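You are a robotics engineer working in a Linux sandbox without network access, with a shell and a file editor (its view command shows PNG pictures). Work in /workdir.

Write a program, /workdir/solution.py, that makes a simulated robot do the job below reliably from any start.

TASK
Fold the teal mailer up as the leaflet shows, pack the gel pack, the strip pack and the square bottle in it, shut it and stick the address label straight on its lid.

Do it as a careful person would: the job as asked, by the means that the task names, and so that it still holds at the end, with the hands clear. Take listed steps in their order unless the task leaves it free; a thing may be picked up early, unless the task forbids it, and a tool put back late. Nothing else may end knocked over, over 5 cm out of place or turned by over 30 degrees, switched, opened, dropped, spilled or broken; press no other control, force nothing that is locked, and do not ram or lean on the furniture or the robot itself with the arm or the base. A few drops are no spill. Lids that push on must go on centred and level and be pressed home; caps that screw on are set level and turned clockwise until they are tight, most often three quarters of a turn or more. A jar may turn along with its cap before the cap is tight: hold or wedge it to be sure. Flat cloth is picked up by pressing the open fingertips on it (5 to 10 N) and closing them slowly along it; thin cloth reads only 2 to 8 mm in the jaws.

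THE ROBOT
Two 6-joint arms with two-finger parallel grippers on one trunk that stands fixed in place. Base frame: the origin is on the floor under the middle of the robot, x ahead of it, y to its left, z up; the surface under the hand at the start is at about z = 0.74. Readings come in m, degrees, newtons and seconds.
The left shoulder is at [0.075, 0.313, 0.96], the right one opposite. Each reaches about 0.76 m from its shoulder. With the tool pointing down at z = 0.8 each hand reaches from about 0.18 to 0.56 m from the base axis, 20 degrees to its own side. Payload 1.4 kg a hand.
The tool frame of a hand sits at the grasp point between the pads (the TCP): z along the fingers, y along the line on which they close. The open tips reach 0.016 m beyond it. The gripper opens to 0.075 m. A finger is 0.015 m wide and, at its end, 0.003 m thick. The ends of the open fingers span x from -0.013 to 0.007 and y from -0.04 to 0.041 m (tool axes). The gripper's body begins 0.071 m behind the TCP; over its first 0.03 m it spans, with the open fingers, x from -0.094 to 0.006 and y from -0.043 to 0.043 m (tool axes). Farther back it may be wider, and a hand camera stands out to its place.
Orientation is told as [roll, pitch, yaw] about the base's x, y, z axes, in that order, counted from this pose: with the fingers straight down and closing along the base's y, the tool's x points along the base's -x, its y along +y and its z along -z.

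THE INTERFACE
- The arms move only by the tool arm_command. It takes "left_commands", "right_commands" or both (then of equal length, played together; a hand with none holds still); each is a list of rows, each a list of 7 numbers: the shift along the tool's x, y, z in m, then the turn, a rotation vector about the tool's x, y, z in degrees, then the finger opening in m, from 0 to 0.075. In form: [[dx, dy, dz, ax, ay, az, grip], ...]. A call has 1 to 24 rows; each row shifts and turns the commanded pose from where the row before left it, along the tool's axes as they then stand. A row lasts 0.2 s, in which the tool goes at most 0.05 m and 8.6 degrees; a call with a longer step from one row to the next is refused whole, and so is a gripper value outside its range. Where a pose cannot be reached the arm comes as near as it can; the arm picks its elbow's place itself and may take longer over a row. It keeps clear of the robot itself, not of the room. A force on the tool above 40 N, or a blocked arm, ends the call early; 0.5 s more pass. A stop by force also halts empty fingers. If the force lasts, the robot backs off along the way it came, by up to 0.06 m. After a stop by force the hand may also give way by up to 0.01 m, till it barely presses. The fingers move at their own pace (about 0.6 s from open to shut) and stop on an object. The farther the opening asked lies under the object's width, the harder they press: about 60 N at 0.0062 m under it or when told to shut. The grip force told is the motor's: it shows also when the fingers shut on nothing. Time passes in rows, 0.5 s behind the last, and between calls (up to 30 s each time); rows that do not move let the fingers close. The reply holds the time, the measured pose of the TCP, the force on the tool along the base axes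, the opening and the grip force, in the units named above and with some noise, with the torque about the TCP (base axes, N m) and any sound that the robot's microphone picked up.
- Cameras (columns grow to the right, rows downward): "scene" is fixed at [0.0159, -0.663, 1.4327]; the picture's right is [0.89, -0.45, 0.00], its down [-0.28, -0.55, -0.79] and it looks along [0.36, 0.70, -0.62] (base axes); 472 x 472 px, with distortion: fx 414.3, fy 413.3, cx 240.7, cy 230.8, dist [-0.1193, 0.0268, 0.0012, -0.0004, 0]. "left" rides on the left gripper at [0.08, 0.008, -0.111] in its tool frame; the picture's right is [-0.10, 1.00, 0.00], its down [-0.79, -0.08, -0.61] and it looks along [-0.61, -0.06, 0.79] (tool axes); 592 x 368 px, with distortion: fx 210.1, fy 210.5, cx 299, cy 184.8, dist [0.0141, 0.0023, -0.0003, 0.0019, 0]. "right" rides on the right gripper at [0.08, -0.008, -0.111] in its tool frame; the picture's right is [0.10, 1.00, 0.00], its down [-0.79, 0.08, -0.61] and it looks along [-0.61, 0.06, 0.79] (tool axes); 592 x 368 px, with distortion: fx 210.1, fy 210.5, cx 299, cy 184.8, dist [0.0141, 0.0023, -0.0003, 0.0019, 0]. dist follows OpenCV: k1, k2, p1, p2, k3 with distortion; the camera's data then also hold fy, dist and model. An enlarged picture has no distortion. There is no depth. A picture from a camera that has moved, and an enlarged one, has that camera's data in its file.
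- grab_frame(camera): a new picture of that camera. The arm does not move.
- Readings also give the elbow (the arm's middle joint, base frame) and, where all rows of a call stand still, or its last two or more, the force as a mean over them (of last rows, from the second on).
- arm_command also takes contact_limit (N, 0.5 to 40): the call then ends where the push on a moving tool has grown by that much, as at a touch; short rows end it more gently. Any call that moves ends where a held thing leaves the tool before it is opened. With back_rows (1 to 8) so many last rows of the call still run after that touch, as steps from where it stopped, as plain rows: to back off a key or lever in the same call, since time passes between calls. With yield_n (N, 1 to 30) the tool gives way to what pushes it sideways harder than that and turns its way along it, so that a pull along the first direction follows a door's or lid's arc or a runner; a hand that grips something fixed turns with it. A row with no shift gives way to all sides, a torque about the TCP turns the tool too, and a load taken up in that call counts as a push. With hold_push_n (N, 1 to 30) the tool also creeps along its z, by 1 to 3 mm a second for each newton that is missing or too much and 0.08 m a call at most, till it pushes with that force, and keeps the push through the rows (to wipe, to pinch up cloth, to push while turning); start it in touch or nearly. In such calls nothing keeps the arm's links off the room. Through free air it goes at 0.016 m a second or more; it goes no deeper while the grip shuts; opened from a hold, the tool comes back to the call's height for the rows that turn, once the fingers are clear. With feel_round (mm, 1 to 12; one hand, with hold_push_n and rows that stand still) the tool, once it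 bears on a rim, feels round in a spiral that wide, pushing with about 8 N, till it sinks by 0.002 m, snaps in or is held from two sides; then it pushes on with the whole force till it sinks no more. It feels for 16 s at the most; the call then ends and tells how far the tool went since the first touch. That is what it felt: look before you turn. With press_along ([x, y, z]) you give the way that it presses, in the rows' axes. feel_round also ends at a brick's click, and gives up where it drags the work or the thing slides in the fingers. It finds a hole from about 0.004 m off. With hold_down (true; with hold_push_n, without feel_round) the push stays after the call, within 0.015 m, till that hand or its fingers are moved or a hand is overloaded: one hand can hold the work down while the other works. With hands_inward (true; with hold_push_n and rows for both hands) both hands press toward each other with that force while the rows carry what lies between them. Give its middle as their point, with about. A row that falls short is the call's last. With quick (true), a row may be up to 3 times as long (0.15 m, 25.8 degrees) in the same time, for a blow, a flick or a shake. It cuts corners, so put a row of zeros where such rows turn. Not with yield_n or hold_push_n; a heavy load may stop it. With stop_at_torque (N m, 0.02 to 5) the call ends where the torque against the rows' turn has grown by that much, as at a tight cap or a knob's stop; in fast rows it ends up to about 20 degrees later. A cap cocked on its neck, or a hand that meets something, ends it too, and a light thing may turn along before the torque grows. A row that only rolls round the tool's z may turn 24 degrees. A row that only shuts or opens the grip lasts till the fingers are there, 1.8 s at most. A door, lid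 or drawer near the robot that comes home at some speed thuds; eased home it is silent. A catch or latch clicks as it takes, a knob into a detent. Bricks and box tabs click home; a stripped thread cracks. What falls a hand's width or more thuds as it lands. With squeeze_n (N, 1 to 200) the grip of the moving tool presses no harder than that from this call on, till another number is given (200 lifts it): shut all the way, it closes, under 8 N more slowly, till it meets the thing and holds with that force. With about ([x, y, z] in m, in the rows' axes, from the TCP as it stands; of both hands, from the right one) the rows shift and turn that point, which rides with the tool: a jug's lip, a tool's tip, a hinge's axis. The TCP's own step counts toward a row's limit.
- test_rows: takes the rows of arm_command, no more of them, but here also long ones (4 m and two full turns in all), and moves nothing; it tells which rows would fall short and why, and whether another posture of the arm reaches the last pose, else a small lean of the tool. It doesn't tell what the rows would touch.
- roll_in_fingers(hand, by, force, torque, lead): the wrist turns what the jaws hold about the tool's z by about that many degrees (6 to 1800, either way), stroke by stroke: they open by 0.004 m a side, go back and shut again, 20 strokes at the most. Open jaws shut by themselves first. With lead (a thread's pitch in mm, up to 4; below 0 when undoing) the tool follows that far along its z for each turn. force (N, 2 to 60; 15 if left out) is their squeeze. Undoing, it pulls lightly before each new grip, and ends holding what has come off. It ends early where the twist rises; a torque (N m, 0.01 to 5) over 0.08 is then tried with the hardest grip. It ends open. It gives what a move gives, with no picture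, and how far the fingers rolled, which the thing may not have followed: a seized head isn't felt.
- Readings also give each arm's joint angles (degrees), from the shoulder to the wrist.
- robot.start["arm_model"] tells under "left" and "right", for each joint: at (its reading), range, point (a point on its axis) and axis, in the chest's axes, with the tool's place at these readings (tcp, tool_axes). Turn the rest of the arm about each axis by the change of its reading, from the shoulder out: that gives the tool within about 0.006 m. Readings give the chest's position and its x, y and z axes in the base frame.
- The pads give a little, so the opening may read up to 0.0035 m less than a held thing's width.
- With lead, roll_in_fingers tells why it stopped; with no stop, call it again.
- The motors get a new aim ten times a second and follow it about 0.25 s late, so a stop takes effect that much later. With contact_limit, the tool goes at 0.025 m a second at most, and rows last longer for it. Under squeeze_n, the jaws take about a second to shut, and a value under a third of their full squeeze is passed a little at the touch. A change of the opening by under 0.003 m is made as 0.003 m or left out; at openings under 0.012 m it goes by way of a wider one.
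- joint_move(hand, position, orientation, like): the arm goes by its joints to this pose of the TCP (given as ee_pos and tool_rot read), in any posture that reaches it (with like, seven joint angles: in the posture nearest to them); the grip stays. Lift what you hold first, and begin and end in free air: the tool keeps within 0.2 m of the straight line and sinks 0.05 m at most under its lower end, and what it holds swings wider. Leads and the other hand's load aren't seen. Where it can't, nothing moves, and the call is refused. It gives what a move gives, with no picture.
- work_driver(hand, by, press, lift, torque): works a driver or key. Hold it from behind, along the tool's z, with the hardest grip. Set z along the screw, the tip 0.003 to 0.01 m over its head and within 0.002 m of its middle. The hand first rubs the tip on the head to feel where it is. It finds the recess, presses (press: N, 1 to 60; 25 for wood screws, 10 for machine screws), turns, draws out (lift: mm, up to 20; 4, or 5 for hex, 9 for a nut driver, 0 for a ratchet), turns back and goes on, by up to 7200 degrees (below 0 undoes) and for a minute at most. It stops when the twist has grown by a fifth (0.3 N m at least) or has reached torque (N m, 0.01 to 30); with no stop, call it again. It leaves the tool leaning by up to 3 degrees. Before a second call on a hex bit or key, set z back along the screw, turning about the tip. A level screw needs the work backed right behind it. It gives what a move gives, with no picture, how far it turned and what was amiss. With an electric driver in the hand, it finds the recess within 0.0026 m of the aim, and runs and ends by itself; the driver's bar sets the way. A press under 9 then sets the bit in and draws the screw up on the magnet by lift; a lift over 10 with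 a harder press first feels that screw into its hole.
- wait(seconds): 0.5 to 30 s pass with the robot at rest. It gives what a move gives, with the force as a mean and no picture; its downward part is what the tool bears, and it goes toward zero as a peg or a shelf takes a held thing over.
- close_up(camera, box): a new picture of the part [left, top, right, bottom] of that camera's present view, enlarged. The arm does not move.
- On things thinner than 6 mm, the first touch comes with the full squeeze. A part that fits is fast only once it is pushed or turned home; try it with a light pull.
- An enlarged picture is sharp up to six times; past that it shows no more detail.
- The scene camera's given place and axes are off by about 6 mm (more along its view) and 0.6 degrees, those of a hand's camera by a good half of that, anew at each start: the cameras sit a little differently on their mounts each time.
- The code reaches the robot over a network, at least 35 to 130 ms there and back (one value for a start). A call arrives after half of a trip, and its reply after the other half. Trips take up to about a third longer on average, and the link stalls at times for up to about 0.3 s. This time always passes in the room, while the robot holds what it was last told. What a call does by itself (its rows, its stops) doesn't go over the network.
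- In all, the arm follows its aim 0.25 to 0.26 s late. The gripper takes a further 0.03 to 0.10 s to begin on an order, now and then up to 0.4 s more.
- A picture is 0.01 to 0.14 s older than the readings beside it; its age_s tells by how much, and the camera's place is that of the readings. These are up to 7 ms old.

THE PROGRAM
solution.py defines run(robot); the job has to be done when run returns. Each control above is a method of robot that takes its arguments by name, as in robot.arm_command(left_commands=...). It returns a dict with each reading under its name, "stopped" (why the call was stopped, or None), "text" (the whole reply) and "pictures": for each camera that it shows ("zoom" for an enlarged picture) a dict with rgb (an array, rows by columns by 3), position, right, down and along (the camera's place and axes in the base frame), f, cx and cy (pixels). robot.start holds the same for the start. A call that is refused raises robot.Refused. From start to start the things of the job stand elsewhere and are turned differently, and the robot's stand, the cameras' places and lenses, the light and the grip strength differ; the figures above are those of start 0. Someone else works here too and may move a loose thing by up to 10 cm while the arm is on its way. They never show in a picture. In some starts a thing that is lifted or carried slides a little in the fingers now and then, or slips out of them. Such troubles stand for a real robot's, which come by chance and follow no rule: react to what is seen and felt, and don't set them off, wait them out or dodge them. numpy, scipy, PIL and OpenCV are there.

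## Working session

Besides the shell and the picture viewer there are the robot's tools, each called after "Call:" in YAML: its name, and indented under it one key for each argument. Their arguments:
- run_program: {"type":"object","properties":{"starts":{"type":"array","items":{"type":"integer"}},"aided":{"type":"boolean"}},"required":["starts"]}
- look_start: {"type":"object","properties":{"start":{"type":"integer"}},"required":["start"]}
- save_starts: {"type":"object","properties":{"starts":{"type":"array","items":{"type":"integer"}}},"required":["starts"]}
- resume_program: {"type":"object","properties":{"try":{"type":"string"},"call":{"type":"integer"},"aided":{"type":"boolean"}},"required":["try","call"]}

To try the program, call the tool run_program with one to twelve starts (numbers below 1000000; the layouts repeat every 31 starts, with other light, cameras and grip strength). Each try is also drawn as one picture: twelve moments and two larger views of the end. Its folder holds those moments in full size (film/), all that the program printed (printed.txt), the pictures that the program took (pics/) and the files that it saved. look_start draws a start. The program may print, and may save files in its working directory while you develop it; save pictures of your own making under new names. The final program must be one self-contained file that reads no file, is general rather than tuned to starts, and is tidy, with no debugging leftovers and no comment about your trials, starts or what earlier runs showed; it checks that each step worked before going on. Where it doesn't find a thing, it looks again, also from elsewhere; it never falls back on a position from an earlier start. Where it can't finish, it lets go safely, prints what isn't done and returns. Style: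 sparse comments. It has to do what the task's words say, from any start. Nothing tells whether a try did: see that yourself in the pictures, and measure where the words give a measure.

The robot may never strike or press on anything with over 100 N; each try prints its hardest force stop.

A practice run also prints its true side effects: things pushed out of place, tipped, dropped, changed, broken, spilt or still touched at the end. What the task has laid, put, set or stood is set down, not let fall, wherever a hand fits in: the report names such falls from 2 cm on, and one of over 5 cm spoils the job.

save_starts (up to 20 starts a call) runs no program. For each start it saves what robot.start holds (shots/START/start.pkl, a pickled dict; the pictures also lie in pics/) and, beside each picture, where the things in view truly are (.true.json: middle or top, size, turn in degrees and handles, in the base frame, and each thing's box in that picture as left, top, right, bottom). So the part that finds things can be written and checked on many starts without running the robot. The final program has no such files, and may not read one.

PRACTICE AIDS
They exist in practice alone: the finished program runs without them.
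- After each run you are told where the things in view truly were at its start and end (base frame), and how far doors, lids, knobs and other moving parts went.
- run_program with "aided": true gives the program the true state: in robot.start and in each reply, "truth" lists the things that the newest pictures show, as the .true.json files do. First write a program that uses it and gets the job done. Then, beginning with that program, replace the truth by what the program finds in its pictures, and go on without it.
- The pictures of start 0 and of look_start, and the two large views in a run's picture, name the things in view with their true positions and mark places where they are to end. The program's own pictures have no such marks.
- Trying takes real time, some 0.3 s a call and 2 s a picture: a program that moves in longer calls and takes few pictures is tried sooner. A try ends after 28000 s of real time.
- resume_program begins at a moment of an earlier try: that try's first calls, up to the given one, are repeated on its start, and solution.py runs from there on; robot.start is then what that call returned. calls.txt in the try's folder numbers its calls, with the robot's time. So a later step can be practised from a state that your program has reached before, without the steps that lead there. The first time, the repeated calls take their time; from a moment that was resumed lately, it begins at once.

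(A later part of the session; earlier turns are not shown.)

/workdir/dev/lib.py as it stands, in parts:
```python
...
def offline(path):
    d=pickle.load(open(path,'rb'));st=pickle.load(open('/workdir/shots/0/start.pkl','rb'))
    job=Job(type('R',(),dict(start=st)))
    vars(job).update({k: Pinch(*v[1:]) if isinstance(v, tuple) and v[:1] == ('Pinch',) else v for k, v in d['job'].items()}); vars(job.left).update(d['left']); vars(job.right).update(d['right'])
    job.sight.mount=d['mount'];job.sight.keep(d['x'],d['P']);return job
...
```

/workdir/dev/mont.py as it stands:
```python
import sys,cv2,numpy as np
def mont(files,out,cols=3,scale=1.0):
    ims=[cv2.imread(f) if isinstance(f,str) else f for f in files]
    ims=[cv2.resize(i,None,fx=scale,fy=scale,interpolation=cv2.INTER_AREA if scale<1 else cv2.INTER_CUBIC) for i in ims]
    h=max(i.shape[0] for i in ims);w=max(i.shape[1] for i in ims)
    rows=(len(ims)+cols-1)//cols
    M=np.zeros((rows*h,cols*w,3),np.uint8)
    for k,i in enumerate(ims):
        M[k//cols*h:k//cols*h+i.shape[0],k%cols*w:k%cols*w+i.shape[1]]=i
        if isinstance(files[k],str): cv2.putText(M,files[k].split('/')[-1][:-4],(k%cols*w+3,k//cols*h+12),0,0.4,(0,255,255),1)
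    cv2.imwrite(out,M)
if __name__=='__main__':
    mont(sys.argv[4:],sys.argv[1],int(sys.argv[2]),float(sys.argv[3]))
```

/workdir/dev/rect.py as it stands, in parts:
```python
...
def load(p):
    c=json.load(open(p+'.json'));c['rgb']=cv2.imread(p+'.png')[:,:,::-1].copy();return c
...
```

```bash
cd /workdir; cat src/g_lid.py src/j_label.py; cat dev/devtools.py
```

```text
# ---------------------------------------------------------------- the lid

class Comb:
    """A hand that comes over a crease: one fingertip folds the panel toward the other, which stays behind the lid."""

    def __init__(self, name, flip, along, slant):
        self.name, self.flip, self.along, self.slant = name, flip, along, slant

    def aim(self, frame, angle, radius, tilt, width, back=0, **folds):
        _, at, out, _ = PANELS[self.name]
        side = abs(np.cross(out, Z))
        inward, closing = Z * cos(angle) - out * sin(angle), Z * cos(tilt) + out * sin(tilt)
        z = (Z * sin(tilt) - out * cos(tilt)) * cos(self.slant) - side * sin(self.slant)
        tip = at + side * self.along + radius * (out * cos(angle) + Z * sin(angle)) - HALF * inward
        tip = tip - closing * (width / 2 + 3 * (inward @ closing > 0))
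        T = frame @ pose(tip, np.c_[np.cross(self.flip * closing, z), self.flip * closing, z])
        return Aim(backed(T, back), width, frame[:3, :3] @ inward, {**folds, self.name: max(0, angle)},
                   family('lid') if angle > -10 else ())


class Closer(Folder):
    # The fold, the fingertip's distance from the crease, the hand's tilt and its opening.
    WING = np.array([(-25, 35, 15, 14), (5, 33, 15, 14), (45, 31, 12, 30), (90, 30, 5, 50), (125, 30, 0, 44),
                     (155, 31, 0, 27), (176, 31, 0, 7)], float)
    FLAP = np.array([(-22, 45, 15, 24), (5, 44, 15, 24), (45, 42, 15, 44), (85, 38, 25, 58), (113, 35, 35, 50)], float)
    AJAR, CORNER = 18, 38

    def lid_frame(self, angle):
        return self.sight.place @ frames({'back': self.sight.folds['back'], 'lid': angle})['lid']

    def hold_lid(self, arm, frame, inset, widths):
        """Checks the pinch on the lid and presses the mailer down with it; from now on the hand tells where the lid is."""
        if not widths[0] < arm.width < widths[1]:
            raise Failure('the fingers have missed the lid')
        frame = frame @ pose(Z * (apply(inv(frame), arm.at[:3, 3])[2] - HALF - inset))
        self.anchor = arm.name, inv(arm.at) @ frame
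        self.go(arm, Aim(arm.at, 0, -Z * 12), rest=1)

    def held_lid(self):
        """Renews the mailer's place and the lid's fold from the hand that holds the lid."""
        name, offset = self.anchor
        T = getattr(self, name).at
        normal, (x, _, z) = (T @ offset)[:3, 2], inv(offset)[:3, 3]
        angle, yaw = np.degrees(np.arcsin(-normal[2])), bearing(normal) + 90
        on_lid = T[:3, 3] - normal * (z - HALF)
        across = 54 - (on_lid[2] - TABLE - 58 - HALF) * np.tan(np.radians(angle))
        self.sight.expect_place(flat(*(on_lid - turn(Z * yaw) @ (x, across, 0))[:2], yaw), 4)
        self.sight.expect('back', 90, 1)
        self.sight.expect('lid', angle, 3)
        return self.lid_frame(angle)

    def comb_aim(self, comb, table, stage, frame, **more):
        return comb.aim(frame, *(np.interp(stage, 10 * np.arange(len(table)), column) for column in table.T), **more)

    def take_lid(self, arm):
        s, place = arm.side, self.sight.place

        def taking(flip, along, slant):
            pinch = Pinch('lid', flip, -s * along, 86, -s * slant)
            return [{arm: pinch.aim(place, {'back': self.sight.folds['back'], 'lid': 0}, 40, back=back)} for back in (75, 0)]

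        before, there = (scene[arm] for scene in self.plan_scenes(taking, (55, 35), (20, 25), SIGNS[1]))
        self.travel(arm, before, there)
        self.go(arm, Aim(there.T, 0), rest=3)
        self.hold_lid(arm, self.lid_frame(0), 0, (1, 4.5))

    def fold_wing(self, s):
        """Folds a wing flat on the lid and keeps both pinched."""
        arm, upright = self.arm_at(s), self.held_lid()

        def combing(*stance):
            comb = Comb(('wing', s), *stance)
            aims = [self.comb_aim(comb, self.WING, stage, upright, back=back) for stage, back in ((0, 40), (0, 0), (30, 0), (60, 0))]
            if s < 0:
                aims.append(self.comb_aim(comb, self.WING, 60, self.lid_frame(self.AJAR), lid=self.AJAR, flap=116))
                aims[-1].touch = ['lid', comb.name]
            return [{arm: aim} for aim in aims]

        def aim_at(stage):
            return self.comb_aim(comb, self.WING, stage, self.held_lid())

        stance = self.plan(combing, (162, 35), (12, 20), SIGNS[1])
        comb = Comb(('wing', s), *stance)
        self.travel(arm, combing(*stance)[0][arm], aim_at(0).T)
        effort = 3
        for stages in ((12, 16), (20, 25, 30), (40, 50)):
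            effort = self.steer(arm, aim_at, stages, effort, 7)
            snap(self, f'wing{stages[-1]}', (arm.name,), arm=arm)
        self.go(arm, Aim(arm.goal, 0), Aim(aim_at(60).T, 0), rest=3)
        snap(self, 'squeezed', (arm.name,), arm=arm)
        self.sight.expect(('wing', s), 172, 3)
        self.hold_lid(arm, self.held_lid(), 2, (3.5, 11))
        self.held_lid()
        log(err(self))

    def leave_wing(self, s):
        arm = self.arm_at(s)
        self.go(arm, Aim(arm.at, 0), Aim(arm.at, 24), rest=2)
        ahead = self.way((0, -1, 0))
        self.go(arm, Aim(shifted(backed(arm.goal, 15), ahead * 12), 50), Aim(shifted(backed(arm.goal, 50), ahead * 20), 70),
                Aim(shifted(backed(arm.goal, 95), ahead * 20), 70), speed=80)
        self.sight.expect(('wing', s), 101, 5)
        snap(self, 'wing', (arm.name,), arm=arm)

    def corner_aim(self, comb, lid):
        """The corner of lid and flap, held between the fingertips and pushed toward the table."""
        aim = comb.aim(self.lid_frame(lid), *self.FLAP[-1, :3], self.CORNER, lid=lid)
        slope = np.clip(lid - 30, 0, 20)
        aim.push = self.way((0, sin(slope), -cos(slope)))
        return aim

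    def fold_flap(self):
        arm, holder = self.right, self.left
        grasp = inv(self.held_lid()) @ holder.at
        self.go(holder, *[Aim(self.lid_frame(a) @ grasp, 0, -Z * 12) for a in (self.AJAR / 2, self.AJAR)], speed=60, rest=1)
        ajar = self.held_lid()
        snap(self, 'ajar', ('right',), arm=self.left)

        def aim_at(stage):
            return self.comb_aim(comb, self.FLAP, stage, self.held_lid())

        def combing(*stance):
            comb = Comb('flap', *stance)
            aims = [self.comb_aim(comb, self.FLAP, k, ajar, back=back) for k, back in ((0, 20), (0, 0), (40, 0))]
            return [{arm: aim} for aim in aims] + [{arm: self.corner_aim(comb, 68), holder: Aim(self.rest_pose(holder), 0)}]

        stance = self.plan(combing, (20, 15), (25, 25), SIGNS[1])
        comb = Comb('flap', *stance)
        self.travel(arm, combing(*stance)[0][arm], aim_at(0).T)
        effort = 6
        for stages in ((12, 16), (20, 25), (30, 35), (40,)):
            effort = self.steer(arm, aim_at, stages, effort, 11)
            snap(self, f'flap{stages[-1]}', (arm.name,), arm=arm)
            log(err(self))
        self.sight.expect('flap', 112, 4)
        corner = self.corner_aim(comb, self.sight.folds['lid'])
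        self.go(arm, Aim(corner.T, corner.grip, arm.push), speed=20, rest=2)
        self.go(arm, Aim(corner.T, corner.grip, corner.push * 6))
        snap(self, 'corner', (arm.name,), arm=arm)
        return comb

    def shut(self, comb):
        arm = self.right
        for lid, effort in zip((28, 36, 44, 52, 58, 64, 69), (6.5, 6.5, 6, 5, 4.5, 4, 3.5)):
            aim = self.corner_aim(comb, lid)
            self.go(arm, Aim(aim.T, aim.grip, aim.push * effort), speed=90)
            snap(self, f'lid{lid}', ('left',), arm=arm)
        save(self, 'tucked')
        start = self.corner_aim(comb, 69)
        for lid, lean, width, push in ((69, 17, 58, 4), (72, 34, 75, 4), (81, 34, 75, 5), (90, 34, 75, 6), (90, 34, 75, 10)):
            R = turn(self.way(-X) * lean) @ start.T[:3, :3]
            tip = apply(self.lid_frame(lid), (comb.along, 183, -1))
            self.go(arm, Aim(pose(tip + R[:, 1] * comb.flip * width / 2, R), width, -Z * push), speed=50, rest=1)
            snap(self, f'down{lid}', ('left',), arm=arm)
        self.robot.wait(seconds=10)
        self.go(arm, shifted(arm.goal, Z * 60), rest=3)
        snap(self, 'free', ('scene', 'left'), arm=arm)

    def close(self):
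        self.look(self.left, self.right, moved=6)
        self.take_side(1)
        self.set_tray(flat(max(self.edge + 50, 390), 0, -90))
        save(self, 'square')
        self.take_lid(self.left)
        self.fold_wing(1)
        self.let_go(self.left, 40, 75)
        self.fold_wing(-1)
        self.leave_wing(1)
        save(self, 'wings')
        comb = self.fold_flap()
        self.leave_wing(-1)
        self.shut(comb)


# ---------------------------------------------------------------- the label

LID_TOP = 58.5


class Corner:
    """A pinch on a corner of the label's free edge. The label's y runs from that edge to the top of the text."""

    def __init__(self, side, flip, slant, bend):
        self.side, self.flip, self.slant, self.bend = side, flip, slant, bend

    def aim(self, label, grip=0, back=0, bend=None, shift=(0, 0)):
        R = turn(X * -(self.bend if bend is None else bend))
        y, z = R @ Z * self.flip, R @ vec(-sin(self.slant), cos(self.slant), 0)
        tip = vec(33 * self.side, shift[0] - 15, shift[1]) - R @ Y * 16
        return Aim(backed(label @ pose(tip, np.c_[np.cross(y, z), y, z]), back), grip, touch=(LABEL, 'lid'))

    def reaching(self, label, back):
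        """The open fingers level with the label's free edge."""
        aim = self.aim(label, 28, shift=(0, -16 * sin(self.bend)))
        aim.T = shifted(aim.T, label[:3, :3] @ vec(sin(self.slant), -cos(self.slant), 0) * back)
        return aim

    def peeling(self, label):
        return [self.aim(label, bend=max(bend, self.bend), shift=shift)
                for bend, shift in ((45, (0, 3)), (55, (10, 22)), (55, (25, 50)), (50, (30, 85)))]

    def sloping(self, label, height):
        """The label held straight, its far edge this high over where it is to lie."""
        return self.aim(shifted(label, Z * height) @ about(Y * 46, X * -self.bend), bend=0)


class Labeller(Packer):
    def stick_label(self):
        arm, helper, label = self.right, self.left, self.label
        lid = self.sight.place @ pose(Z * LID_TOP)

        def labelling(*stance):
            corner = Corner(*stance)
            return [{arm: aim} for aim in (corner.reaching(label, 45), corner.reaching(label, 0), corner.peeling(label)[-1],
                                           corner.sloping(lid, 15), corner.aim(lid, 12), corner.aim(lid, 12, 45))]

        corner = Corner(*self.plan(labelling, (20, 30), (50, 14), [(s, f) for s in (1, -1) for f in (1, -1)]))

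        def helping(yaw, lean, toward, height):
            T = hand(apply(lid, (-15 * corner.side, 15, 0)), yaw, lean, toward)
            return [{helper: Aim(backed(T, height), 0), arm: corner.sloping(lid, 15)},
                    {helper: Aim(T, 0, -Z * 6, touch=('lid',)), arm: corner.aim(lid, 12, 20)}]

        watching, pressing = (scene[helper] for scene in self.plan_scenes(helping, (-45, 20, -45, 90), (60, 20, 60, 20)))
        self.travel(helper, watching)
        self.travel(arm, corner.reaching(label, 45), rest=2)
        self.pic('before', label, ('right',))
        self.go(arm, corner.reaching(label, 0), speed=60, rest=2)
        self.go(arm, corner.aim(label, shift=(0, -3)), rest=3)
        for aim in corner.peeling(label):
            self.go(arm, aim, speed=30)
            self.pic('peel', label, ('left',))
        self.travel(arm, corner.sloping(lid, 50), corner.sloping(lid, 15), speed=100, rest=2)
        self.pic('hover', lid, ('scene', 'left', 'right'))
        save(self, 'hover')
        self.go(arm, corner.sloping(lid, 0), speed=25, rest=2)
        self.pic('touch', lid, ('left',))
        self.go(arm, corner.aim(lid, shift=(0, 1)), speed=25, rest=2)
        self.pic('laid', lid, ('left',))
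        self.go(helper, backed(pressing.T, 12), rest=1)
        self.go(helper, pressing.T, pressing, speed=30)
        self.go(arm, corner.aim(lid, 12, shift=(0, 6)), rest=3)
        self.pic('open', lid, ('left',))
        self.go(arm, corner.aim(lid, 12, 45, shift=(0, 6)), speed=40)
        self.pic('out', lid, ('left',))
        self.park(arm)
        self.go(helper, backed(pressing.T, 15), speed=60)
        for y in (1, 0, -1):
            for x in (-1, 0, 1)[::1 if y else -1]:
                T = pose(apply(lid, (31 * x, 31 * y, 0)), pressing.T)
                self.go(helper, shifted(T, Z * 12), T, Aim(T, 0, -Z * 6), Aim(T, 0, -Z * 6), T, shifted(T, Z * 12), speed=60)
        self.go(helper, watching, rest=2)
        self.pic('done', lid, ('left', 'scene'))


class Job(Labeller):
    pass
import pickle, time, traceback
np.set_printoptions(precision=1, suppress=True, linewidth=200)
_LOG = open('log.txt', 'w')
class Spy:
    def __init__(self, robot):
        self.r = robot; self.start = robot.start; self.Refused = robot.Refused; self.n = 0; self.base = 0; self.truth = {}; self.last = robot.start
        self.take(robot.start)
    def take(self, r):
        self.fresh = {t['name']: t for t in r.get('truth', [])}
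        self.truth.update(self.fresh)
    def __getattr__(self, name):
        def call(**k):
            self.n += 1
            r = getattr(self.r, name)(**k)
            self.take(r)
            if 'clock' in r: self.last = r
            odd = [l for l in r['text'].split('\n') if not l.startswith(('left_', 'right_', 'chest', 'clock', 'right joints', 'left joints')) and 'times; it has' not in l and 'stops so far' not in l and l.strip()]
            if (odd or r['stopped']) and name not in ('grab_frame',): log('   !', name, (r['stopped'] or '')[:70], [o[:150] for o in odd if not o.startswith('stopped')])
            return r
        return call
SPY = None
def log(*a):
    a = [round(float(v), 2) if isinstance(v, (float, np.floating)) else v for v in a]
    print(f'[{SPY.n}]' if SPY else '', *a, file=_LOG, flush=True)
SHORT = {'teal mailer ' + k: v for k, v in {'front wall': 'front', 'back wall': 'back', 'lid': 'lid', 'tuck flap': 'flap'}.items()}
for _s, _n in ((1, 'right'), (-1, 'left')):
    for _k, _v in {'front ear': 'front ear', 'back ear': 'back ear', 'lid wing': 'wing', 'outer wall': 'outer', 'wall top': 'top', 'inner wall': 'inner'}.items():
        SHORT[f'teal mailer {_n} {_k}'] = (_v, _s)
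def nm(n): return n if isinstance(n, str) else {'front ear': 'fe', 'back ear': 'be', 'wing': 'w', 'outer': 'o', 'top': 't', 'inner': 'i'}[n[0]] + 'LR'[n[1] > 0]
def true_folds(fresh=True): return {SHORT[k]: t['now'] for k, t in (SPY.fresh if fresh else SPY.truth).items() if k in SHORT}
def truth_line():
    m = SPY.truth.get('teal mailer')
    if not m: return ''
    return f"{m['centre']} {m['yaw']} t{m['tilt']} " + ' '.join(f'{nm(k)}={v:.0f}' for k, v in true_folds().items() if abs(v) > .5)
def state(job, arm):
    B = inv(job.sight.place)
    return f"{arm.name[0]} at {apply(B, arm.at[:3, 3])} goal {apply(B, arm.goal[:3, 3])} F {B[:3, :3] @ arm.force} w {arm.width:.1f}"
def snap(job, tag, cams=('scene',), focus=None, arm=None):
    got = {}
    for cam in cams:
        if cam == 'scene':
            c, r = focus or ((0, 40, 40), 170)
            shot = job.sight.zoom('scene', apply(job.sight.place, vec(*c) + r * np.vstack([np.eye(3), -np.eye(3)]) * (1, 1, .6)), 0)
        else: shot = job.sight.shoot(cam)
        got.update(SPY.fresh)
        im = np.ascontiguousarray(shot.rgb[..., ::-1]).astype('u1')
        if cam != 'scene': im = np.ascontiguousarray(im[::-1, ::-1])
        cv2.imwrite(f's{SPY.n:03d}_{tag}.jpg', im)
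    SPY.fresh = got
    log(tag, truth_line(), '|', state(job, arm) if arm else '')
def save(job, tag):
    d = {k: v for k, v in vars(job).items() if k not in ('robot', 'body', 'left', 'right', 'sight', 'cards', 'finder')}
    d = {k: ('Pinch', v.name, v.flip, v.along, v.radius, v.slant) if isinstance(v, Pinch) else v for k, v in d.items()}
    pickle.dump(dict(n=SPY.n + SPY.base, job=d, finder=(job.finder.free, job.finder.tints), left=vars(job.left), right=vars(job.right), x=job.sight.x, P=job.sight.P, mount=job.sight.mount,
                     pictures={c: {**p, 'rgb': np.asarray(p['rgb']).shape} for c, p in SPY.start['pictures'].items()}), open(f'state_{tag}.pkl', 'wb'))
    log('SAVED', tag)
def restore(blob):
    import base64
    r = SPY.wait(seconds=0.5)
    d = min((pickle.loads(base64.b64decode(b)) for b in blob), key=lambda d: sum(np.linalg.norm(Arm(n, r).read[:3, 3] - d[n]['read'][:3, 3]) for n in SIDE))
    SPY.base = d['n']
    SPY.start = {**r, 'pictures': {c: {**p, 'rgb': np.zeros(p['rgb'], 'u1')} for c, p in d['pictures'].items()}}
    job = Job(SPY)
    vars(job).update({k: Pinch(*v[1:]) if isinstance(v, tuple) and v[:1] == ('Pinch',) else v for k, v in d['job'].items()}); vars(job.left).update(d['left']); vars(job.right).update(d['right'])
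    job.finder.free, job.finder.tints = d.get('finder', (True, {}))
    job.sight.mount = d['mount']; job.sight.keep(d['x'], d['P']); job.body.note(r)
    return job
def run(robot):
    global SPY
    SPY = Spy(robot); t0 = time.time()
    try:
        experiment(restore(BLOB) if BLOB else Job(SPY))
    except Exception:
        log(traceback.format_exc()); print('EXC')
    log('real', time.time() - t0, 'cpu', time.process_time())
import os
START = int(os.getcwd().split('start')[-1]) if 'start' in os.getcwd() else 0
def ang(*names): f = true_folds(); return ','.join(f'{f[n]:.0f}' if n in f else '?' for n in names)
def tf(name): return true_folds(False).get(name, 0)
def sync(job, place=True, cam='scene'):
    """take the folds (and the place if it has moved) from the truth"""
    for k, v in true_folds(False).items(): job.sight.expect(k, v, 3)
    m = SPY.truth['teal mailer']; T = flat(m['centre'][0] * 1000, m['centre'][1] * 1000, m['yaw'])
    d = inv(job.sight.place) @ T
    if np.linalg.norm(d[:2, 3]) > 4 or abs(bearing(d[:, 0])) > 1.6: job.sight.expect_place(T, 3); log('moved', d[:2, 3], bearing(d[:, 0]))
def wrench(job, arm):
    q = inverse(arm.side, arm.read)[0]; given = inverse(arm.side, arm.sent)[0] - q
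    tau = (given - FRICTION * arm.slack) * STIFFNESS
    W = np.array([rotvec(forward(arm.side, q + d) @ inv(forward(arm.side, q))) for d in np.eye(6) / 100]) * 100
    s = np.linalg.lstsq(np.c_[levers(arm.side, q), W * 100] / (STIFFNESS * FRICTION)[:, None], tau / (STIFFNESS * FRICTION), rcond=0.02)[0]
    B = job.sight.place[:3, :3].T
    return f"F{B @ s[:3]} M{(B @ s[3:] * 10).round()}cNm ft{(B @ SPY.last[arm.name + '_ft_torque'] * 100).round()} dR{B @ rotvec(arm.goal @ inv(arm.at))} dp{B @ (arm.goal - arm.at)[:3, 3]} w{arm.width:.1f}"
def look(job, cam, spread=6):
    S = job.sight; shot = S.shoot(cam); old = S.place
    for k, v in true_folds(False).items(): S.expect(k, v, 2)
    S.expect_place(S.place, spread); r = S.fit([shot], (14, 10, 6, 4, 3)); d = inv(old) @ S.place
    log('look', cam, r, d[:3, 3], bearing(d[:, 0]))
def true_things(job, edge):
    job.edge = edge
    for n, size in (('gel pack', (90, 48, 17)), ('strip pack', (85, 36, 17)), ('square bottle', (85, 30, 30))):
        t = SPY.truth.get(n)
        if t: job.things[n] = solid(pose(np.array(t['centre']) * 1000, turn(Z * t['yaw'])), size)
    t = SPY.truth['address label']; T = pose(np.array(t['centre']) * 1000, turn(Z * t['yaw']))
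    job.things['feeder'] = solid(T @ pose((0, 25, -37)), (120, 143, 75), 15)
def err(job):
    if 'teal mailer' not in SPY.truth: return ''
    m = SPY.truth['teal mailer']; d = inv(flat(m['centre'][0] * 1000, m['centre'][1] * 1000, m['yaw'])) @ job.sight.place
    f = job.sight.folds
    return f"err {d[:3, 3]} {bearing(d[:, 0]):.1f} " + ' '.join(f'{nm(k)}={v:.0f}({f[k] - v:+.0f})' for k, v in true_folds(False).items() if abs(v) > 3 or abs(f[k] - v) > 3)
def why(job, scenes):
    out = []; R = job.room(scenes); k = 0
    for i, scene in enumerate(scenes):
        parts = job.obstacles({k: v for aim in scene.values() for k, v in aim.folds.items()})
        for arm, aim in scene.items():
            for c in np.nonzero(R[k] < job.ROOM * 0.6)[0]:
                what = ['reach', 'table', 'trunk', 'casing', 'finger', 'arms'][c]
                me = Posture(arm.side, aim.T, aim.grip)
                if c == 3: what += ':' + min((g, nm(n) if n in PANELS else str(n), w) for n, p in parts.items() for g, w in ((hand_gaps(aim.T, aim.grip, p)[0], ''), (me.link_gap(p), '*')))[1]
                if c == 4: what += ':' + min((hand_gaps(aim.T, aim.grip, p)[1], nm(n) if n in PANELS else str(n)) for n, p in parts.items() if n not in aim.touch)[1]
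                if c == 0: what += str(inverse(arm.side, aim.T)[0].round())
                out.append(f'{i}{arm.name[0]}.{what}={R[k, c]:.0f}')
            k += 1
    return ' '.join(out[:8])
def off(name, place):
    t = SPY.truth.get(name)
    if place is None or not t: return ''
    return f"at {place[:3, 3] - Z * TABLE} off {place[:2, 3] - np.array(t['centre'][:2]) * 1000} {wrap(bearing(place[:, 0]) - t['yaw'], 360 if name == LABEL else 180):.1f}"
def keep_shots(job, tag, shots):
    out = [dict(camera=s.camera, picture={**s.picture, 'rgb': cv2.imencode('.png', np.asarray(s.picture['rgb']))[1]}, hands=s.hands, T=s.T) for s in shots]
    pickle.dump(dict(shots=out, truth=dict(SPY.truth), x=job.sight.x, P=job.sight.P, mount=job.sight.mount), open(f'shots_{SPY.n:03d}_{tag}.pkl', 'wb'))
#END
```

```bash
cd /workdir; cat exp/e54.py; cat dev/dry.py | head -80; cat dev/last.sh dev/part.sh dev/show.sh; grep -h "plan packing\|plan filling" runs/081_start*/log.txt | cut -c1-200
```

```text
def experiment(job):
    job.fill()
"""dry.py exp/eN.py state.pkl : runs an experiment with a perfect fake robot"""
import sys,time
exec(open('/workdir/dev/lib.py').read())
job=offline(sys.argv[2]) if sys.argv[2].endswith("pkl") else layout(int(sys.argv[2])) if sys.argv[2].isdigit() else blank(*eval(sys.argv[2]))
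class Fake:
    start=job.robot.start; Refused=RuntimeError; t=0; truth={}; n=0; last=start
    def arm_command(self,**k): Fake.t+=.6+.2*len(k.get('left_commands') or k.get('right_commands')); return dict(stopped=None,text='')
    def wait(self,seconds): Fake.t+=seconds
    def joint_move(self,**k): return dict(stopped=None,text='')
    def grab_frame(self,camera): return self.start
    def close_up(self,camera,box): return dict(pictures=dict(zoom=self.start['pictures'][camera]))
SPY=job.robot=job.body.robot=job.sight.robot=Fake()
WIDTH=[4]
Packer.spot=lambda s,n:True
Packer.holds=lambda s,n:True
Packer.slid_in_hand=lambda s,n,f:0
_pry=Folder.pry_front
def _p(s,*a):
    WIDTH[0]=70; _pry(s,*a); WIDTH[0]=4
Folder.pry_front=_p
def _note(self,r):
    self.clicks+=1
    for a in (self.left,self.right): a.read=a.wanted; a.width=a.grip if a.grip>8 else WIDTH[0]
    return r
Body.note=_note
Sight.fit=lambda self,*a,**k:1
Shot.overlap=lambda self,place,folds:-abs(folds["front"]-52)
_move=Body.move
def _mv(self,paths,*a,**k):
    if '-v' in sys.argv:
        n=max(map(len,paths.values()))
        sc=[{a:(lambda m:m if isinstance(m,Aim) else Aim(m))(p[min(i,len(p)-1)]) for a,p in paths.items()} for i in range(n)]
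        for s in sc:
            for a,m in s.items():
                if m.grip is None: s[a]=Aim(m.T,a.grip,m.push,m.folds)
        print('   move',sys._getframe(1).f_back.f_lineno,[a.name for a in paths],job.room(sc).min(0).round())
    return _move(self,paths,*a,**k)
Body.move=_mv
exec('def why'+open('/workdir/dev/devtools.py').read().split('def why')[1].split('#END')[0])
exec('def nm'+open('/workdir/dev/devtools.py').read().split('def nm')[1].split('\n')[0])
START=0;tf=lambda n:0;Mover.survey=lambda s:None
snap=lambda *a,**k:None
keep_shots=off=err=truth_line=state=wrench=ang=lambda *a,**k:''
def true_things(job,edge): job.edge=edge
def save(job,tag):
    d={k:('Pinch',v.name,v.flip,v.along,v.radius,v.slant) if isinstance(v,Pinch) else v for k,v in vars(job).items() if k not in ('robot','body','left','right','sight','cards','finder')}
    pickle.dump(dict(n=0,job=d,left=vars(job.left),right=vars(job.right),x=job.sight.x,P=job.sight.P,mount=job.sight.mount),open(f'/tmp/dry_{tag}.pkl','wb'))
_log=log
def log(*a):
    if a[0] not in ('follow','look','pry','picked','down','packed','steer','pinch','clicks','front taken',''): _log(*a)
exec(open(sys.argv[1]).read())
t0=time.time()
try: experiment(job)
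finally: print('robot time',round(Fake.t),'cpu',round(time.time()-t0,1))
#!/bin/bash
# last.sh [n runs] [grep pattern]: compact logs of the newest runs
cd /workdir; date +%T; for d in $(ls -d runs/* | tail -${1:-1}); do echo == $d; grep -E "${2:-.}" $d/log.txt | grep -v "^  \|^Traceback" | sed -E 's/ (fe|be|w)[LR]=[-0-9]+(\([-+0-9]+\))?//g; s/\[0\.[0-9]+, [-0-9.]+, 0.7[0-9]+\] [-0-9.]+//; s/ +/ /g; s/\[ /[/g; s/\.([] ])/\1/g' | cut -c1-${W:-170}; done
#!/bin/bash
# part.sh run_start from-pattern [n lines]
cd /workdir; sed -n "/$2/,\$p" runs/$1/log.txt | grep -v "^  \|^Traceback" | head -${3:-40} | sed -E 's/ (fe|be|o|t|i)[LR]=(79|8[0-9]|9[0-9]|10[01])(\([-+][0-9]+\))?//g; s/ +/ /g; s/\[ /[/g; s/\.([] ])/\1/g' | cut -c1-${W:-200}
#!/bin/bash
# usage: show.sh [start] [cols] [scale] [glob]
cd /workdir; d=$(ls -d runs/*_start${1:-*} | sort | tail -1); echo $d; date +%T; sed -E 's/ (fe|be|o|t|i)[LR]=(79|8[0-9]|9[0-9]|10[01])//g; s/ +/ /g' $d/log.txt | cut -c1-${W:-260}
rm -f pics/m.png; ls $d/${4:-s*}.jpg >/dev/null 2>&1 && python3 dev/mont.py pics/m.png ${2:-5} ${3:-0.65} $d/${4:-s*}.jpg
[304] plan filling [404.  -4. -50.] [ 25.  43. 106.   6.   1.  50.] 1.03 3r.casing:wR=6 3r.finger:wR=1
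[315] plan packing [ 0. -4.] [ 15.  48. 130.  10.   5.  50.] 0.02 
[338] plan packing [ 0. -4.] [ 13.  48. 158.  10.   8.  50.] 0.02 
[361] plan packing [ 0. 39.] [ 12.  38. 157.   9.   4.  50.] 0.14 
[367] plan packing [ 0. 39.] [ 12.  38. 157.   9.   4.  50.] 0.14 
[317] plan filling [426. -34. -56.] [  8.  43. 106.   9.   2.  50.] 1.98 3r.finger:wR=2
[329] plan packing [0. 0.] [  7.  51. 169.   7.   6.  50.] 0.15 
[352] plan packing [180.  -1.] [  6.  50. 155.   8.   9.  50.] 0.12 
[363] plan packing [180.  -1.] [  6.  50. 163.   8.   9.  50.] 0.12 
[374] plan packing [180.  -1.] [  6.  50. 164.   8.   9.  50.] 0.12 
[385] plan packing [180.  -1.] [  6.  50. 163.   8.   9.  50.] 0.12 
[409] plan packing [180.  39.] [ 5. 37. 99.  9.  5. 50.] 0.08 
[320] plan filling [385.  10. -50.] [ 29.  43. 106.   7.   1.  50.] 0.8 3r.finger:lid=1
[331] plan packing [180.   0.] [  6.  51. 124.  13.   7.  50.] 0.0 
[354] plan packing [180.  -4.] [ 17.  48. 137.  13.  10.  50.] 0.0 
[378] plan packing [180.  38.] [19. 39. 54.  9.  5. 50.] 0.04 
[381] plan packing [180.  38.] [ 21.  39. 128.   9.   5.  50.] 0.04 
[383] plan packing [180.  38.] [ 21.  39. 128.   9.   5.  50.] 0.04 
[385] plan packing [180.  38.] [ 21.  39. 128.   9.   5.  50.] 0.04 
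[331] plan filling [385.  10. -50.] [ 27.  43. 106.  10.   2.  50.] 0.53 3r.finger:wR=2
[342] plan packing [180.  -4.] [ 21.  48. 117.  13.   6.  50.] 0.0 
[365] plan packing [ 0. -4.] [  9.  48. 135.  13.  10.  50.] 0.0 
[388] plan packing [ 0. 39.] [19. 39. 74.  9.  5. 50.] 0.05 
[390] plan packing [ 0. 39.] [ 19.  39. 114.   9.   5.  50.] 0.05 
[395] plan packing [ 0. 39.] [ 19.  39. 105.   9.   5.  50.] 0.05 
```

```bash
cd /workdir; for s in 10 14 20 23; do echo == $s; python3 dev/dry.py exp/e54.py runs/081_start$s/state_tray.pkl 2>&1 | cut -c1-220 | tail -8; grep -B3 "SAVED tray" runs/081_start$s/log.txt | head -3 | cut -c1-250; done
```

```text
== 10
plan filling [404.  -1. -51.] [ 25.  30. 106.   6.   1.  50.] 1.2 2l.casing:iR=6 3r.casing:wR=6 3r.finger:wR=1
plan packing [ 0. -6.] [ 11.  46. 135.   2.   0.  50.] 1.8 3l.casing:flap=2 3l.finger:lid=0 4l.casing:lid=6
plan packing [ 0. -7.] [  7.  45. 163.   0.   4.  50.] 1.3 3l.casing:flap=0 4l.casing:lid=5
plan packing [ 0. 43.] [ 18.  26. 147.   6.   4.  50.] 0.34 4l.casing:iR=6
robot time 98 cpu 5.4
[304] plan filling [404.  -4. -50.] [ 25.  43. 106.   6.   1.  50.] 1.03 3r.casing:wR=6 3r.finger:wR=1
[309] look 0.54 [0. 0. 0.] err [-3.7  9.3  0. ] 0.8 feR=90(+0) oR=90(+1) tR=82(+0) feL=90(+0) iR=99(-1) front=90(+0) beR=90(+0) tL=80(+1) iL=99(-1) oL=90(+1) back=90(-1) beL=90(+0)
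[315] look 0.6 [0. 0. 0.] err [-3.4  8.5  0. ] 0.9 feR=90(+0) oR=90(+1) tR=82(+1) feL=90(+0) iR=98(+0) front=90(+0) beR=90(+0) tL=80(+1) iL=99(-1) oL=90(+1) back=90(-1) beL=90(+0)
== 14
plan filling [426. -34. -55.] [  7.  30. 106.   6.   2.  50.] 1.97 2l.casing:iR=6 3r.finger:wR=2
plan packing [0. 0.] [  6.  51. 170.  -3.   1.  50.] 3.07 3l.casing:flap=2 3l.finger:lid=1 4l.casing:flap=-3
plan packing [180.  -1.] [  6.  50. 155.  -3.   4.  50.] 2.52 3l.casing:flap=0 4l.casing:flap=-3
plan packing [180.  43.] [ 9. 26. 93.  6.  4. 50.] 0.35 4l.casing:iR=6
robot time 104 cpu 5.6
[317] plan filling [426. -34. -56.] [  8.  43. 106.   9.   2.  50.] 1.98 3r.finger:wR=2
[322] look 0.49 [0. 0. 0.] err [ -2.3 -10.3   0. ] -1.5 feR=90(+0) front=89(+1) feL=90(+0) oR=90(+0) tR=81(+1) iL=99(-1) tL=80(+2) iR=99(-1) oL=90(+0) beR=90(+0) back=89(-0) beL=90(+0)
[329] look 0.55 [0. 0. 0.] err [ -0.7 -10.8   0. ] -1.4 feR=90(+0) front=89(+1) feL=90(+0) oR=90(+1) tR=81(+1) iL=99(-1) tL=80(+2) iR=98(+0) oL=90(+1) beR=90(+0) back=89(-1) beL=90(+0)
== 20
plan filling [385.  10. -50.] [ 28.  30. 106.   6.   2.  50.] 0.76 2l.casing:iR=6 3r.finger:wR=2
plan packing [180.   0.] [  5.  51. 124.   2.   1.  50.] 2.12 3l.casing:flap=2 3l.finger:lid=1 4l.casing:flap=2
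plan packing [180.  -5.] [ 14.  46. 139.   0.   4.  50.] 1.3 3l.casing:flap=0 4l.casing:lid=5
plan packing [180.  43.] [14. 26. 56.  6.  4. 50.] 0.35 4l.casing:iR=6
robot time 109 cpu 4.7
[320] plan filling [385.  10. -50.] [ 29.  43. 106.   7.   1.  50.] 0.8 3r.finger:lid=1
[325] look 0.55 [0. 0. 0.] err [ 5.6  5.2 -0. ] -0.5 front=89(+1) feR=90(+0) oR=90(+0) back=89(-1) tR=81(+1) feL=90(+0) beR=90(+0) oL=90(+1) iL=98(-0) iR=100(-2) beL=90(+0) tL=81(+1)
[331] look 0.51 [0. 0. 0.] err [ 5.4  5.9 -0. ] 0.2 front=89(+0) feR=90(+0) oR=90(+1) back=89(-1) tR=81(+1) feL=90(+0) beR=90(+0) oL=90(+1) iL=98(-0) iR=99(-1) beL=90(+0) tL=81(+1)
== 23
plan filling [385.  10. -50.] [ 26.  30. 106.   6.   2.  50.] 0.78 2l.casing:iR=6 3r.finger:wR=2
plan packing [180.  -6.] [ 18.  46. 118.   2.   0.  50.] 1.8 3l.casing:flap=2 3l.finger:lid=0 4l.casing:lid=6
plan packing [ 0. -5.] [  6.  46. 137.   0.   4.  50.] 1.3 3l.casing:flap=0 4l.casing:lid=5
plan packing [ 0. 43.] [22. 26. 67.  6.  4. 50.] 0.35 4l.casing:iR=6
robot time 106 cpu 5.2
[331] plan filling [385.  10. -50.] [ 27.  43. 106.  10.   2.  50.] 0.53 3r.finger:wR=2
[336] look 0.59 [0. 0. 0.] err [-4.1 11.8  0. ] 1.1 iR=100(-2) tR=81(+1) oR=90(+0) front=90(+0) feR=90(+0) feL=90(+0) beR=90(+0) oL=90(+0) tL=81(+1) iL=98(-0) beL=90(+0) back=89(-1)
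[342] look 0.59 [0. 0. 0.] err [-3.2 11.5  0. ] 1.1 iR=98(-0) tR=81(+1) oR=90(+1) front=90(+1) feR=90(+0) feL=90(+0) beR=90(+0) oL=90(+1) tL=81(+1) iL=98(-0) beL=90(+0) back=89(-1)
```

```bash
cd /workdir; ls runs/081_start10 | grep -v "^s[0-9]" | head -30; cat > /tmp/t.py <<'E'
exec(open('/workdir/dev/lib.py').read())
for s in (10,14,20,23):
    job=offline(f'/workdir/runs/081_start{s}/state_tray.pkl')
    f=job.sight.folds
    print(s,{k:round(f[k]) for k in ('back','lid','flap',('wing',1),('wing',-1))})
E
python3 /tmp/t.py; cat dev/lib.py | head -50; grep -A12 "SAVED tray" runs/081_start14/log.txt | cut -c1-300
```

```text
calls.txt
film
film.png
log.txt
pics
printed.txt
shots_030_survey.pkl
shots_032_spot.pkl
shots_042_spot.pkl
shots_052_spot.pkl
shots_317_spot.pkl
shots_327_over.pkl
shots_336_packed.pkl
shots_340_spot.pkl
shots_350_over.pkl
shots_359_packed.pkl
shots_363_spot.pkl
shots_369_spot.pkl
shots_379_over.pkl
shots_388_packed.pkl
solution.py
state_back.pkl
state_cal.pkl
state_clear.pkl
state_ears-1.pkl
state_ears1.pkl
state_front.pkl
state_packed.pkl
state_right.pkl
state_shut.pkl
10 {'back': 89, 'lid': 2, 'flap': 0, ('wing', 1): 0, ('wing', -1): 0}
14 {'back': 89, 'lid': 1, 'flap': 0, ('wing', 1): 0, ('wing', -1): 0}
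20 {'back': 88, 'lid': 1, 'flap': 0, ('wing', 1): 0, ('wing', -1): 0}
23 {'back': 88, 'lid': 2, 'flap': 0, ('wing', 1): 0, ('wing', -1): 0}
import glob,pickle,sys
exec(''.join(open(f).read() for f in sorted(glob.glob('/workdir/src/*.py'))))
np.set_printoptions(precision=1,suppress=True,linewidth=200)
def offline(path):
    d=pickle.load(open(path,'rb'));st=pickle.load(open('/workdir/shots/0/start.pkl','rb'))
    job=Job(type('R',(),dict(start=st)))
    vars(job).update({k: Pinch(*v[1:]) if isinstance(v, tuple) and v[:1] == ('Pinch',) else v for k, v in d['job'].items()}); vars(job.left).update(d['left']); vars(job.right).update(d['right'])
    job.sight.mount=d['mount'];job.sight.keep(d['x'],d['P']);return job
def log(*a): print(*[round(float(v),2) if isinstance(v,(float,np.floating)) else v for v in a])
def blank(x=450,y=0,yaw=-90,folds={}):
    job=Job(type('R',(),dict(start=pickle.load(open('/workdir/shots/0/start.pkl','rb')))))
    job.sight.expect_place(flat(x,y,yaw),1)
    for k,v in folds.items(): job.sight.expect(k,v,1)
    for a in (job.left,job.right): a.restart(job.rest_pose(a));a.read=a.wanted;a.grip=0
    return job
def layout(k):
    """A dry job on a layout, from the truth."""
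    T=pickle.load(open('/workdir/dev/layouts.pkl','rb'))[k]; m=T['teal mailer']
    job=blank(m['centre'][0]*1000,m['centre'][1]*1000,m['yaw'])
    job.edge=200 if k in (4,7,8,17,18,20,21) else 250 if k in (0,5,22,23,24,27) else 350 if k in (6,12,14,15,28,29,30) else 300
    for n in SIZES: job.note_thing(n,flat(T[n]['centre'][0]*1000,T[n]['centre'][1]*1000,T[n]['yaw'],TABLE+75*(n==LABEL)))
    job.things['border']=np.vstack([block((job.edge+460,),range(-250,250,12),(TABLE,)),block(range(job.edge+30,700,12),(590,),(TABLE,))])
    return job
def load_shots(path):
    d=pickle.load(open(path,'rb')); job=blank(); job.sight.mount=d['mount']; job.sight.keep(d['x'],d['P']); out=[]
    for s in d['shots']:
        shot=Shot(s['camera'],{**s['picture'],'rgb':cv2.imdecode(s['picture']['rgb'],1)},job.body); shot.hands=s['hands']; shot.T=s['T']; out.append(shot)
    return job,out,d['truth']
def paint(shot,*masks):
    im=np.ascontiguousarray(shot.rgb[...,::-1]).astype('u1')
    for m,c in zip(masks,((0,0,255),(0,255,0),(255,0,0),(0,255,255))):
        cv2.drawContours(im,cv2.findContours(np.asarray(m).astype('u1'),cv2.RETR_LIST,cv2.CHAIN_APPROX_NONE)[0],-1,c,1)
    return im
def sheet(ims,cols,scale=1,out='/workdir/pics/m.png'):
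    ims=[cv2.resize(i,None,fx=scale,fy=scale,interpolation=cv2.INTER_AREA if scale<1 else cv2.INTER_CUBIC) for i in ims]
    h,w=max(i.shape[0] for i in ims),max(i.shape[1] for i in ims)
    ims=[np.pad(i,((0,h-i.shape[0]),(0,w-i.shape[1]),(0,0))) for i in ims]
    while len(ims)%cols: ims.append(ims[0]*0)
    cv2.imwrite(out,np.vstack([np.hstack(ims[i:i+cols]) for i in range(0,len(ims),cols)]))
def off(*a): return ''
[329] SAVED tray
[329] plan packing [0. 0.] [  7.  51. 169.   7.   6.  50.] 0.15 
[331] find gel pack 1.0 at [504.4 481.    0. ] off [-3.6 -1. ] -0.6
[333] picked gel pack 47.9 l at [-376.4  360.1    3.6] goal [-375.6  360.3    6. ] F [ 0.2 -0.1  0.1] w 47.9
[336] look 0.68 [0. 0. 0.] err [ -0.6 -11.    0. ] -1.2 feR=90(+0) front=89(+1) feL=90(+0) oR=90(+1) tR=81(+1) iL=99(-1) tL=80(+2) iR=98(+0) oL=90(+1) beR=90(+0) back=89(-0) beL=90(+0)
[343] over [0.43, -0.027, 0.741] -54.0 t0 lid=1 tL=80 front=89 back=89 iL=99 oL=90 beL=90 tR=81 | l at [-23.3  -5.8  79. ] goal [-24.  -5.  79.] F [-0.3 -0.  -0.2] w 47.5
[351] packed [0.43, -0.027, 0.741] -54.0 t0 lid=1 tL=80 front=89 back=89 iL=99 oL=90 beL=90 tR=81 | l at [-26.6  -3.   90.3] goal [-24.6  -5.   94. ] F [ 0.2 -0.2  3.2] w 55.8
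[351] packed gel pack at [402.9 -16.1   3. ] off [-12.1  -3.1] -1.2
[352] plan packing [180.  -1.] [  6.  50. 155.   8.   9.  50.] 0.12 
[355] find strip pack 0.42 at [391. 500.   0.] off [ 1. -2.] -1.0
[363] find strip pack 0.6 at [398.  513.4   0. ] off [ 8.  11.4] -3.0
[363] plan packing [180.  -1.] [  6.  50. 163.   8.   9.  50.] 0.12 
[366] find strip pack 0.44 at [398.  513.4   0. ] off [ 8.  11.4] -3.0
```

```bash
cd /workdir; grep -n "SLOTS = " -A1 runs/081_start14/solution.py | cut -c1-250; grep -n "def slot_aims" -A8 runs/081_start14/solution.py | cut -c1-250;  grep -n "^def grasp" -A8 runs/081_start14/solution.py | cut -c1-250; grep -n "^CASING =" -A3 runs/081_start14/solution.py | cut -c1-250
```

```text
1843:SLOTS = {GEL: (flat(-24, -5, 0, 3), -4), STRIPS: (flat(-26, -5, 0, 20), -4), BOTTLE: (flat(46, 3, 90, 3), 38)}
1844-CLEAR_FROM = 335
1971:    def slot_aims(self, name, lean, **changes):
1972-        T, width = grasp(name, changes.get('place', self.sight.place) @ SLOTS[name][0], 0, lean), SIZES[name][1]
1973-        return [Aim(shifted(T, Z * 70), width, folds=changes), Aim(T, width, folds=changes, touch=[*SLOTS, *NAMES])]
1974-
1975-    def pack(self, name):
1976-        arm, (slot, lean) = self.left, SLOTS[name]
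1977-
1978-        def packing(flip, lean):
1979-            aims = self.pick_aims(name, self.places[name], flip, lean) + self.slot_aims(name, lean)
1847:def grasp(name, place, flip, lean):
1848-    """The fingertips across a thing that lies at this place."""
1849-    height = SIZES[name][2]
1850-    tip = max(6, height / 2 - 4)
1851-    return place @ hand((cos(flip) * (0.65 * height - tip) * np.tan(np.radians(lean)), 0, tip), flip, lean)
1852-
1853-
1854-class Packer(Closer):
1855-    def pick_aims(self, name, place, *stance):
405:CASING = [block((-94, 6), (-48, 48), (-117, -80)), block((-76, -12), (-32, 32), (-215, -117)),
406-          block((66, 100), (-22, 22), (-150, -115)), block((-20, 70), (-8, 8), (-140, -120))]
407-FINGER_CUTS = [block((x, 6), (0, t), (z,)) for z, x, t in ((0, -6, 3), (-22, -24, 8), (-45, -48, 18), (-62, -92, 27),
408-                                                           (-80, -94, 28))]
```

```bash
cd /workdir; rm -f s000_*.jpg; ls -d runs/*/s*hover* | cut -d/ -f2 | uniq; ls -d runs/*/s*peel* | cut -d/ -f2 | uniq; grep -l "Corner\|stick_label" exp/*.py; python3 - <<'E'
import json
d=json.load(open('/workdir/shots/0/pics/000_scene.true.json'))
print([t for t in (d if isinstance(d,list) else d.get('things',d)) if 'label' in str(t.get('name')) or 'leaf' in str(t.get('name'))])
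E
```

```text
073_start6
074_start6
073_start6
074_start6
exp/e47.py
[{'name': 'address label', 'centre': [0.407, -0.37, 0.815], 'size': [0.092, 0.092, 0.0], 'yaw': -76.0, 'tilt': 0, 'foot_top_z': [0.814, 0.816], 'box': [323, 326, 396, 389]}]
```

```bash
cd /workdir; cat exp/e47.py; ls runs/074_start6 | grep "^s[0-9]"; cut -c1-220 runs/074_start6/log.txt | tail -40; rm -f pics/m.png; python3 dev/mont.py pics/m.png 4 0.7 runs/074_start6/s[0-9]*.jpg
```

```text
def experiment(job):
    job.label = L = flat(503, -371, -95, 815)
    job.things['feeder'] = solid(L @ pose((0, 37, -38)), (120, 118, 75), 12)
    job.sight.expect('lid', 90, 1); job.sight.expect('flap', 90, 1); job.sight.expect('back', 90, 1)
    for s in (1, -1): job.sight.expect(('wing', s), 90, 1)
    def pic(tag, T, cams, r=75):
        for cam in cams:
            shot = job.sight.zoom(cam, apply(T, block((-r, r), (-r, r), (70, -10))))
            im = shot.rgb[..., ::-1].astype('u1')
            cv2.imwrite(f's{SPY.n:03d}_{tag}.jpg', im if cam == 'scene' else im[::-1, ::-1])
        t = SPY.truth.get('address label', {}); a = job.right
        log(tag, [t.get(k) for k in ('centre', 'yaw', 'tilt', 'foot_top_z')], apply(inv(T), a.at[:3, 3]), a.width, T[:3, :3].T @ a.force, truth_line()[:40])
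    Job.pic = staticmethod(pic)
    job.look(job.left, job.right, moved=10)
    log('seen', job.sight.place[:3, 3], bearing(job.sight.place[:, 0]), {k: round(v) for k, v in job.sight.folds.items()})
    job.sight.expect_place(flat(393.5, -9, -93.7), 1)
    log('box', job.sight.place[:3, 3], bearing(job.sight.place[:, 0]))
    job.stick_label()
s007_before.jpg
s011_peel.jpg
s013_peel.jpg
s015_peel.jpg
s017_peel.jpg
s020_hover.jpg
s021_hover.jpg
s022_hover.jpg
s024_touch.jpg
s026_laid.jpg
s030_open.jpg
s032_out.jpg
s045_done.jpg
s046_done.jpg
[4] look 0.54 
[4] seen [401.6  -9.4 740. ] -93.68 {'front': 85, 'back': 90, 'lid': 89, 'flap': 89, ('front ear', 1): 90, ('back ear', 1): 90, ('wing', 1): 90, ('outer', 1): 90, ('top', 1): 90, ('inner', 1): 90, ('front ear', -1): 90, 
[4] box [393.5  -9.  740. ] -93.7
[4] plan labelling [ 1. -1. 16. 34.] [15. 69. 38. 50.  5. 50.] 0.0 
[4] plan helping [-40.  18. -50.  91.] [31. 80. 43. 50.  9. 20.] 0.0 
[7] before [[0.503, -0.371, 0.815], -95.0, 0, [0.814, 0.816]] [ 43.4 -75.3  -2.4] 28.1 [0.  0.3 0.6] 
[11] peel [[0.505, -0.371, 0.826], -95.0, 0, [0.814, 0.838]] [ 33.6 -23.1  13.3] 0.0 [ 0.1 -4.2  3.8] 
[13] peel [[0.504, -0.37, 0.828], -96.0, 0, [0.814, 0.842]] [ 33.5 -21.2  16.4] 0.0 [-0.7 -5.4  8.5] 
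[15] peel [[0.51, -0.367, 0.843], -98.0, 26, [0.815, 0.87]] [ 27.1 -24.5  39.9] 0.0 [0.5 0.8 4.4] 
[17] peel [[0.521, -0.373, 0.875], -95.0, 60, [0.832, 0.918]] [32.3  4.2 94.7] 0.0 [ 0.  -1.4  2.2] 
[22] hover [[0.405, -0.012, 0.831], -97.0, 38, [0.8, 0.861]] [ 32.6 -19.   57.5] 0.0 [-0.4  0.6  0.2] [0.394, -0.009, 0.741] -94.0 t0 lid=91 t
[22] SAVED hover
[24] touch [[0.407, -0.012, 0.822], -98.0, 24, [0.798, 0.845]] [ 34.1 -19.   41.4] 0.0 [-0.2  0.5  0.2] [0.394, -0.009, 0.741] -94.0 t0 lid=91 t
[26] laid [[0.405, -0.011, 0.807], -100.0, 3, [0.797, 0.817]] [ 32.7 -26.   13.5] 0.0 [ 0.2 -1.7  0.4] [0.395, -0.008, 0.741] -94.0 t0 lid=91 f
[30] open [[0.403, -0.011, 0.804], -100.0, 3, [0.797, 0.811]] [ 33.5 -28.   13.2] 12.0 [ 0.4 -2.8  1.4] [0.394, -0.008, 0.741] -95.0 t0 lid=91 f
[32] out [[0.401, -0.011, 0.8], -100.0, 3, [0.797, 0.802]] [ 45.8 -65.1  35.7] 12.0 [ 1.1 -2.5  1.2] [0.394, -0.008, 0.741] -95.0 t0 lid=91 b
[46] done [[0.402, -0.012, 0.799], -100.0, 3, [0.797, 0.802]] [286.4 -75.9 140.9] 12.0 [ 0.  -0.3  1.2] [0.394, -0.008, 0.741] -95.0 t0 lid=92 t
[46] real 78.98 cpu 3.17
```

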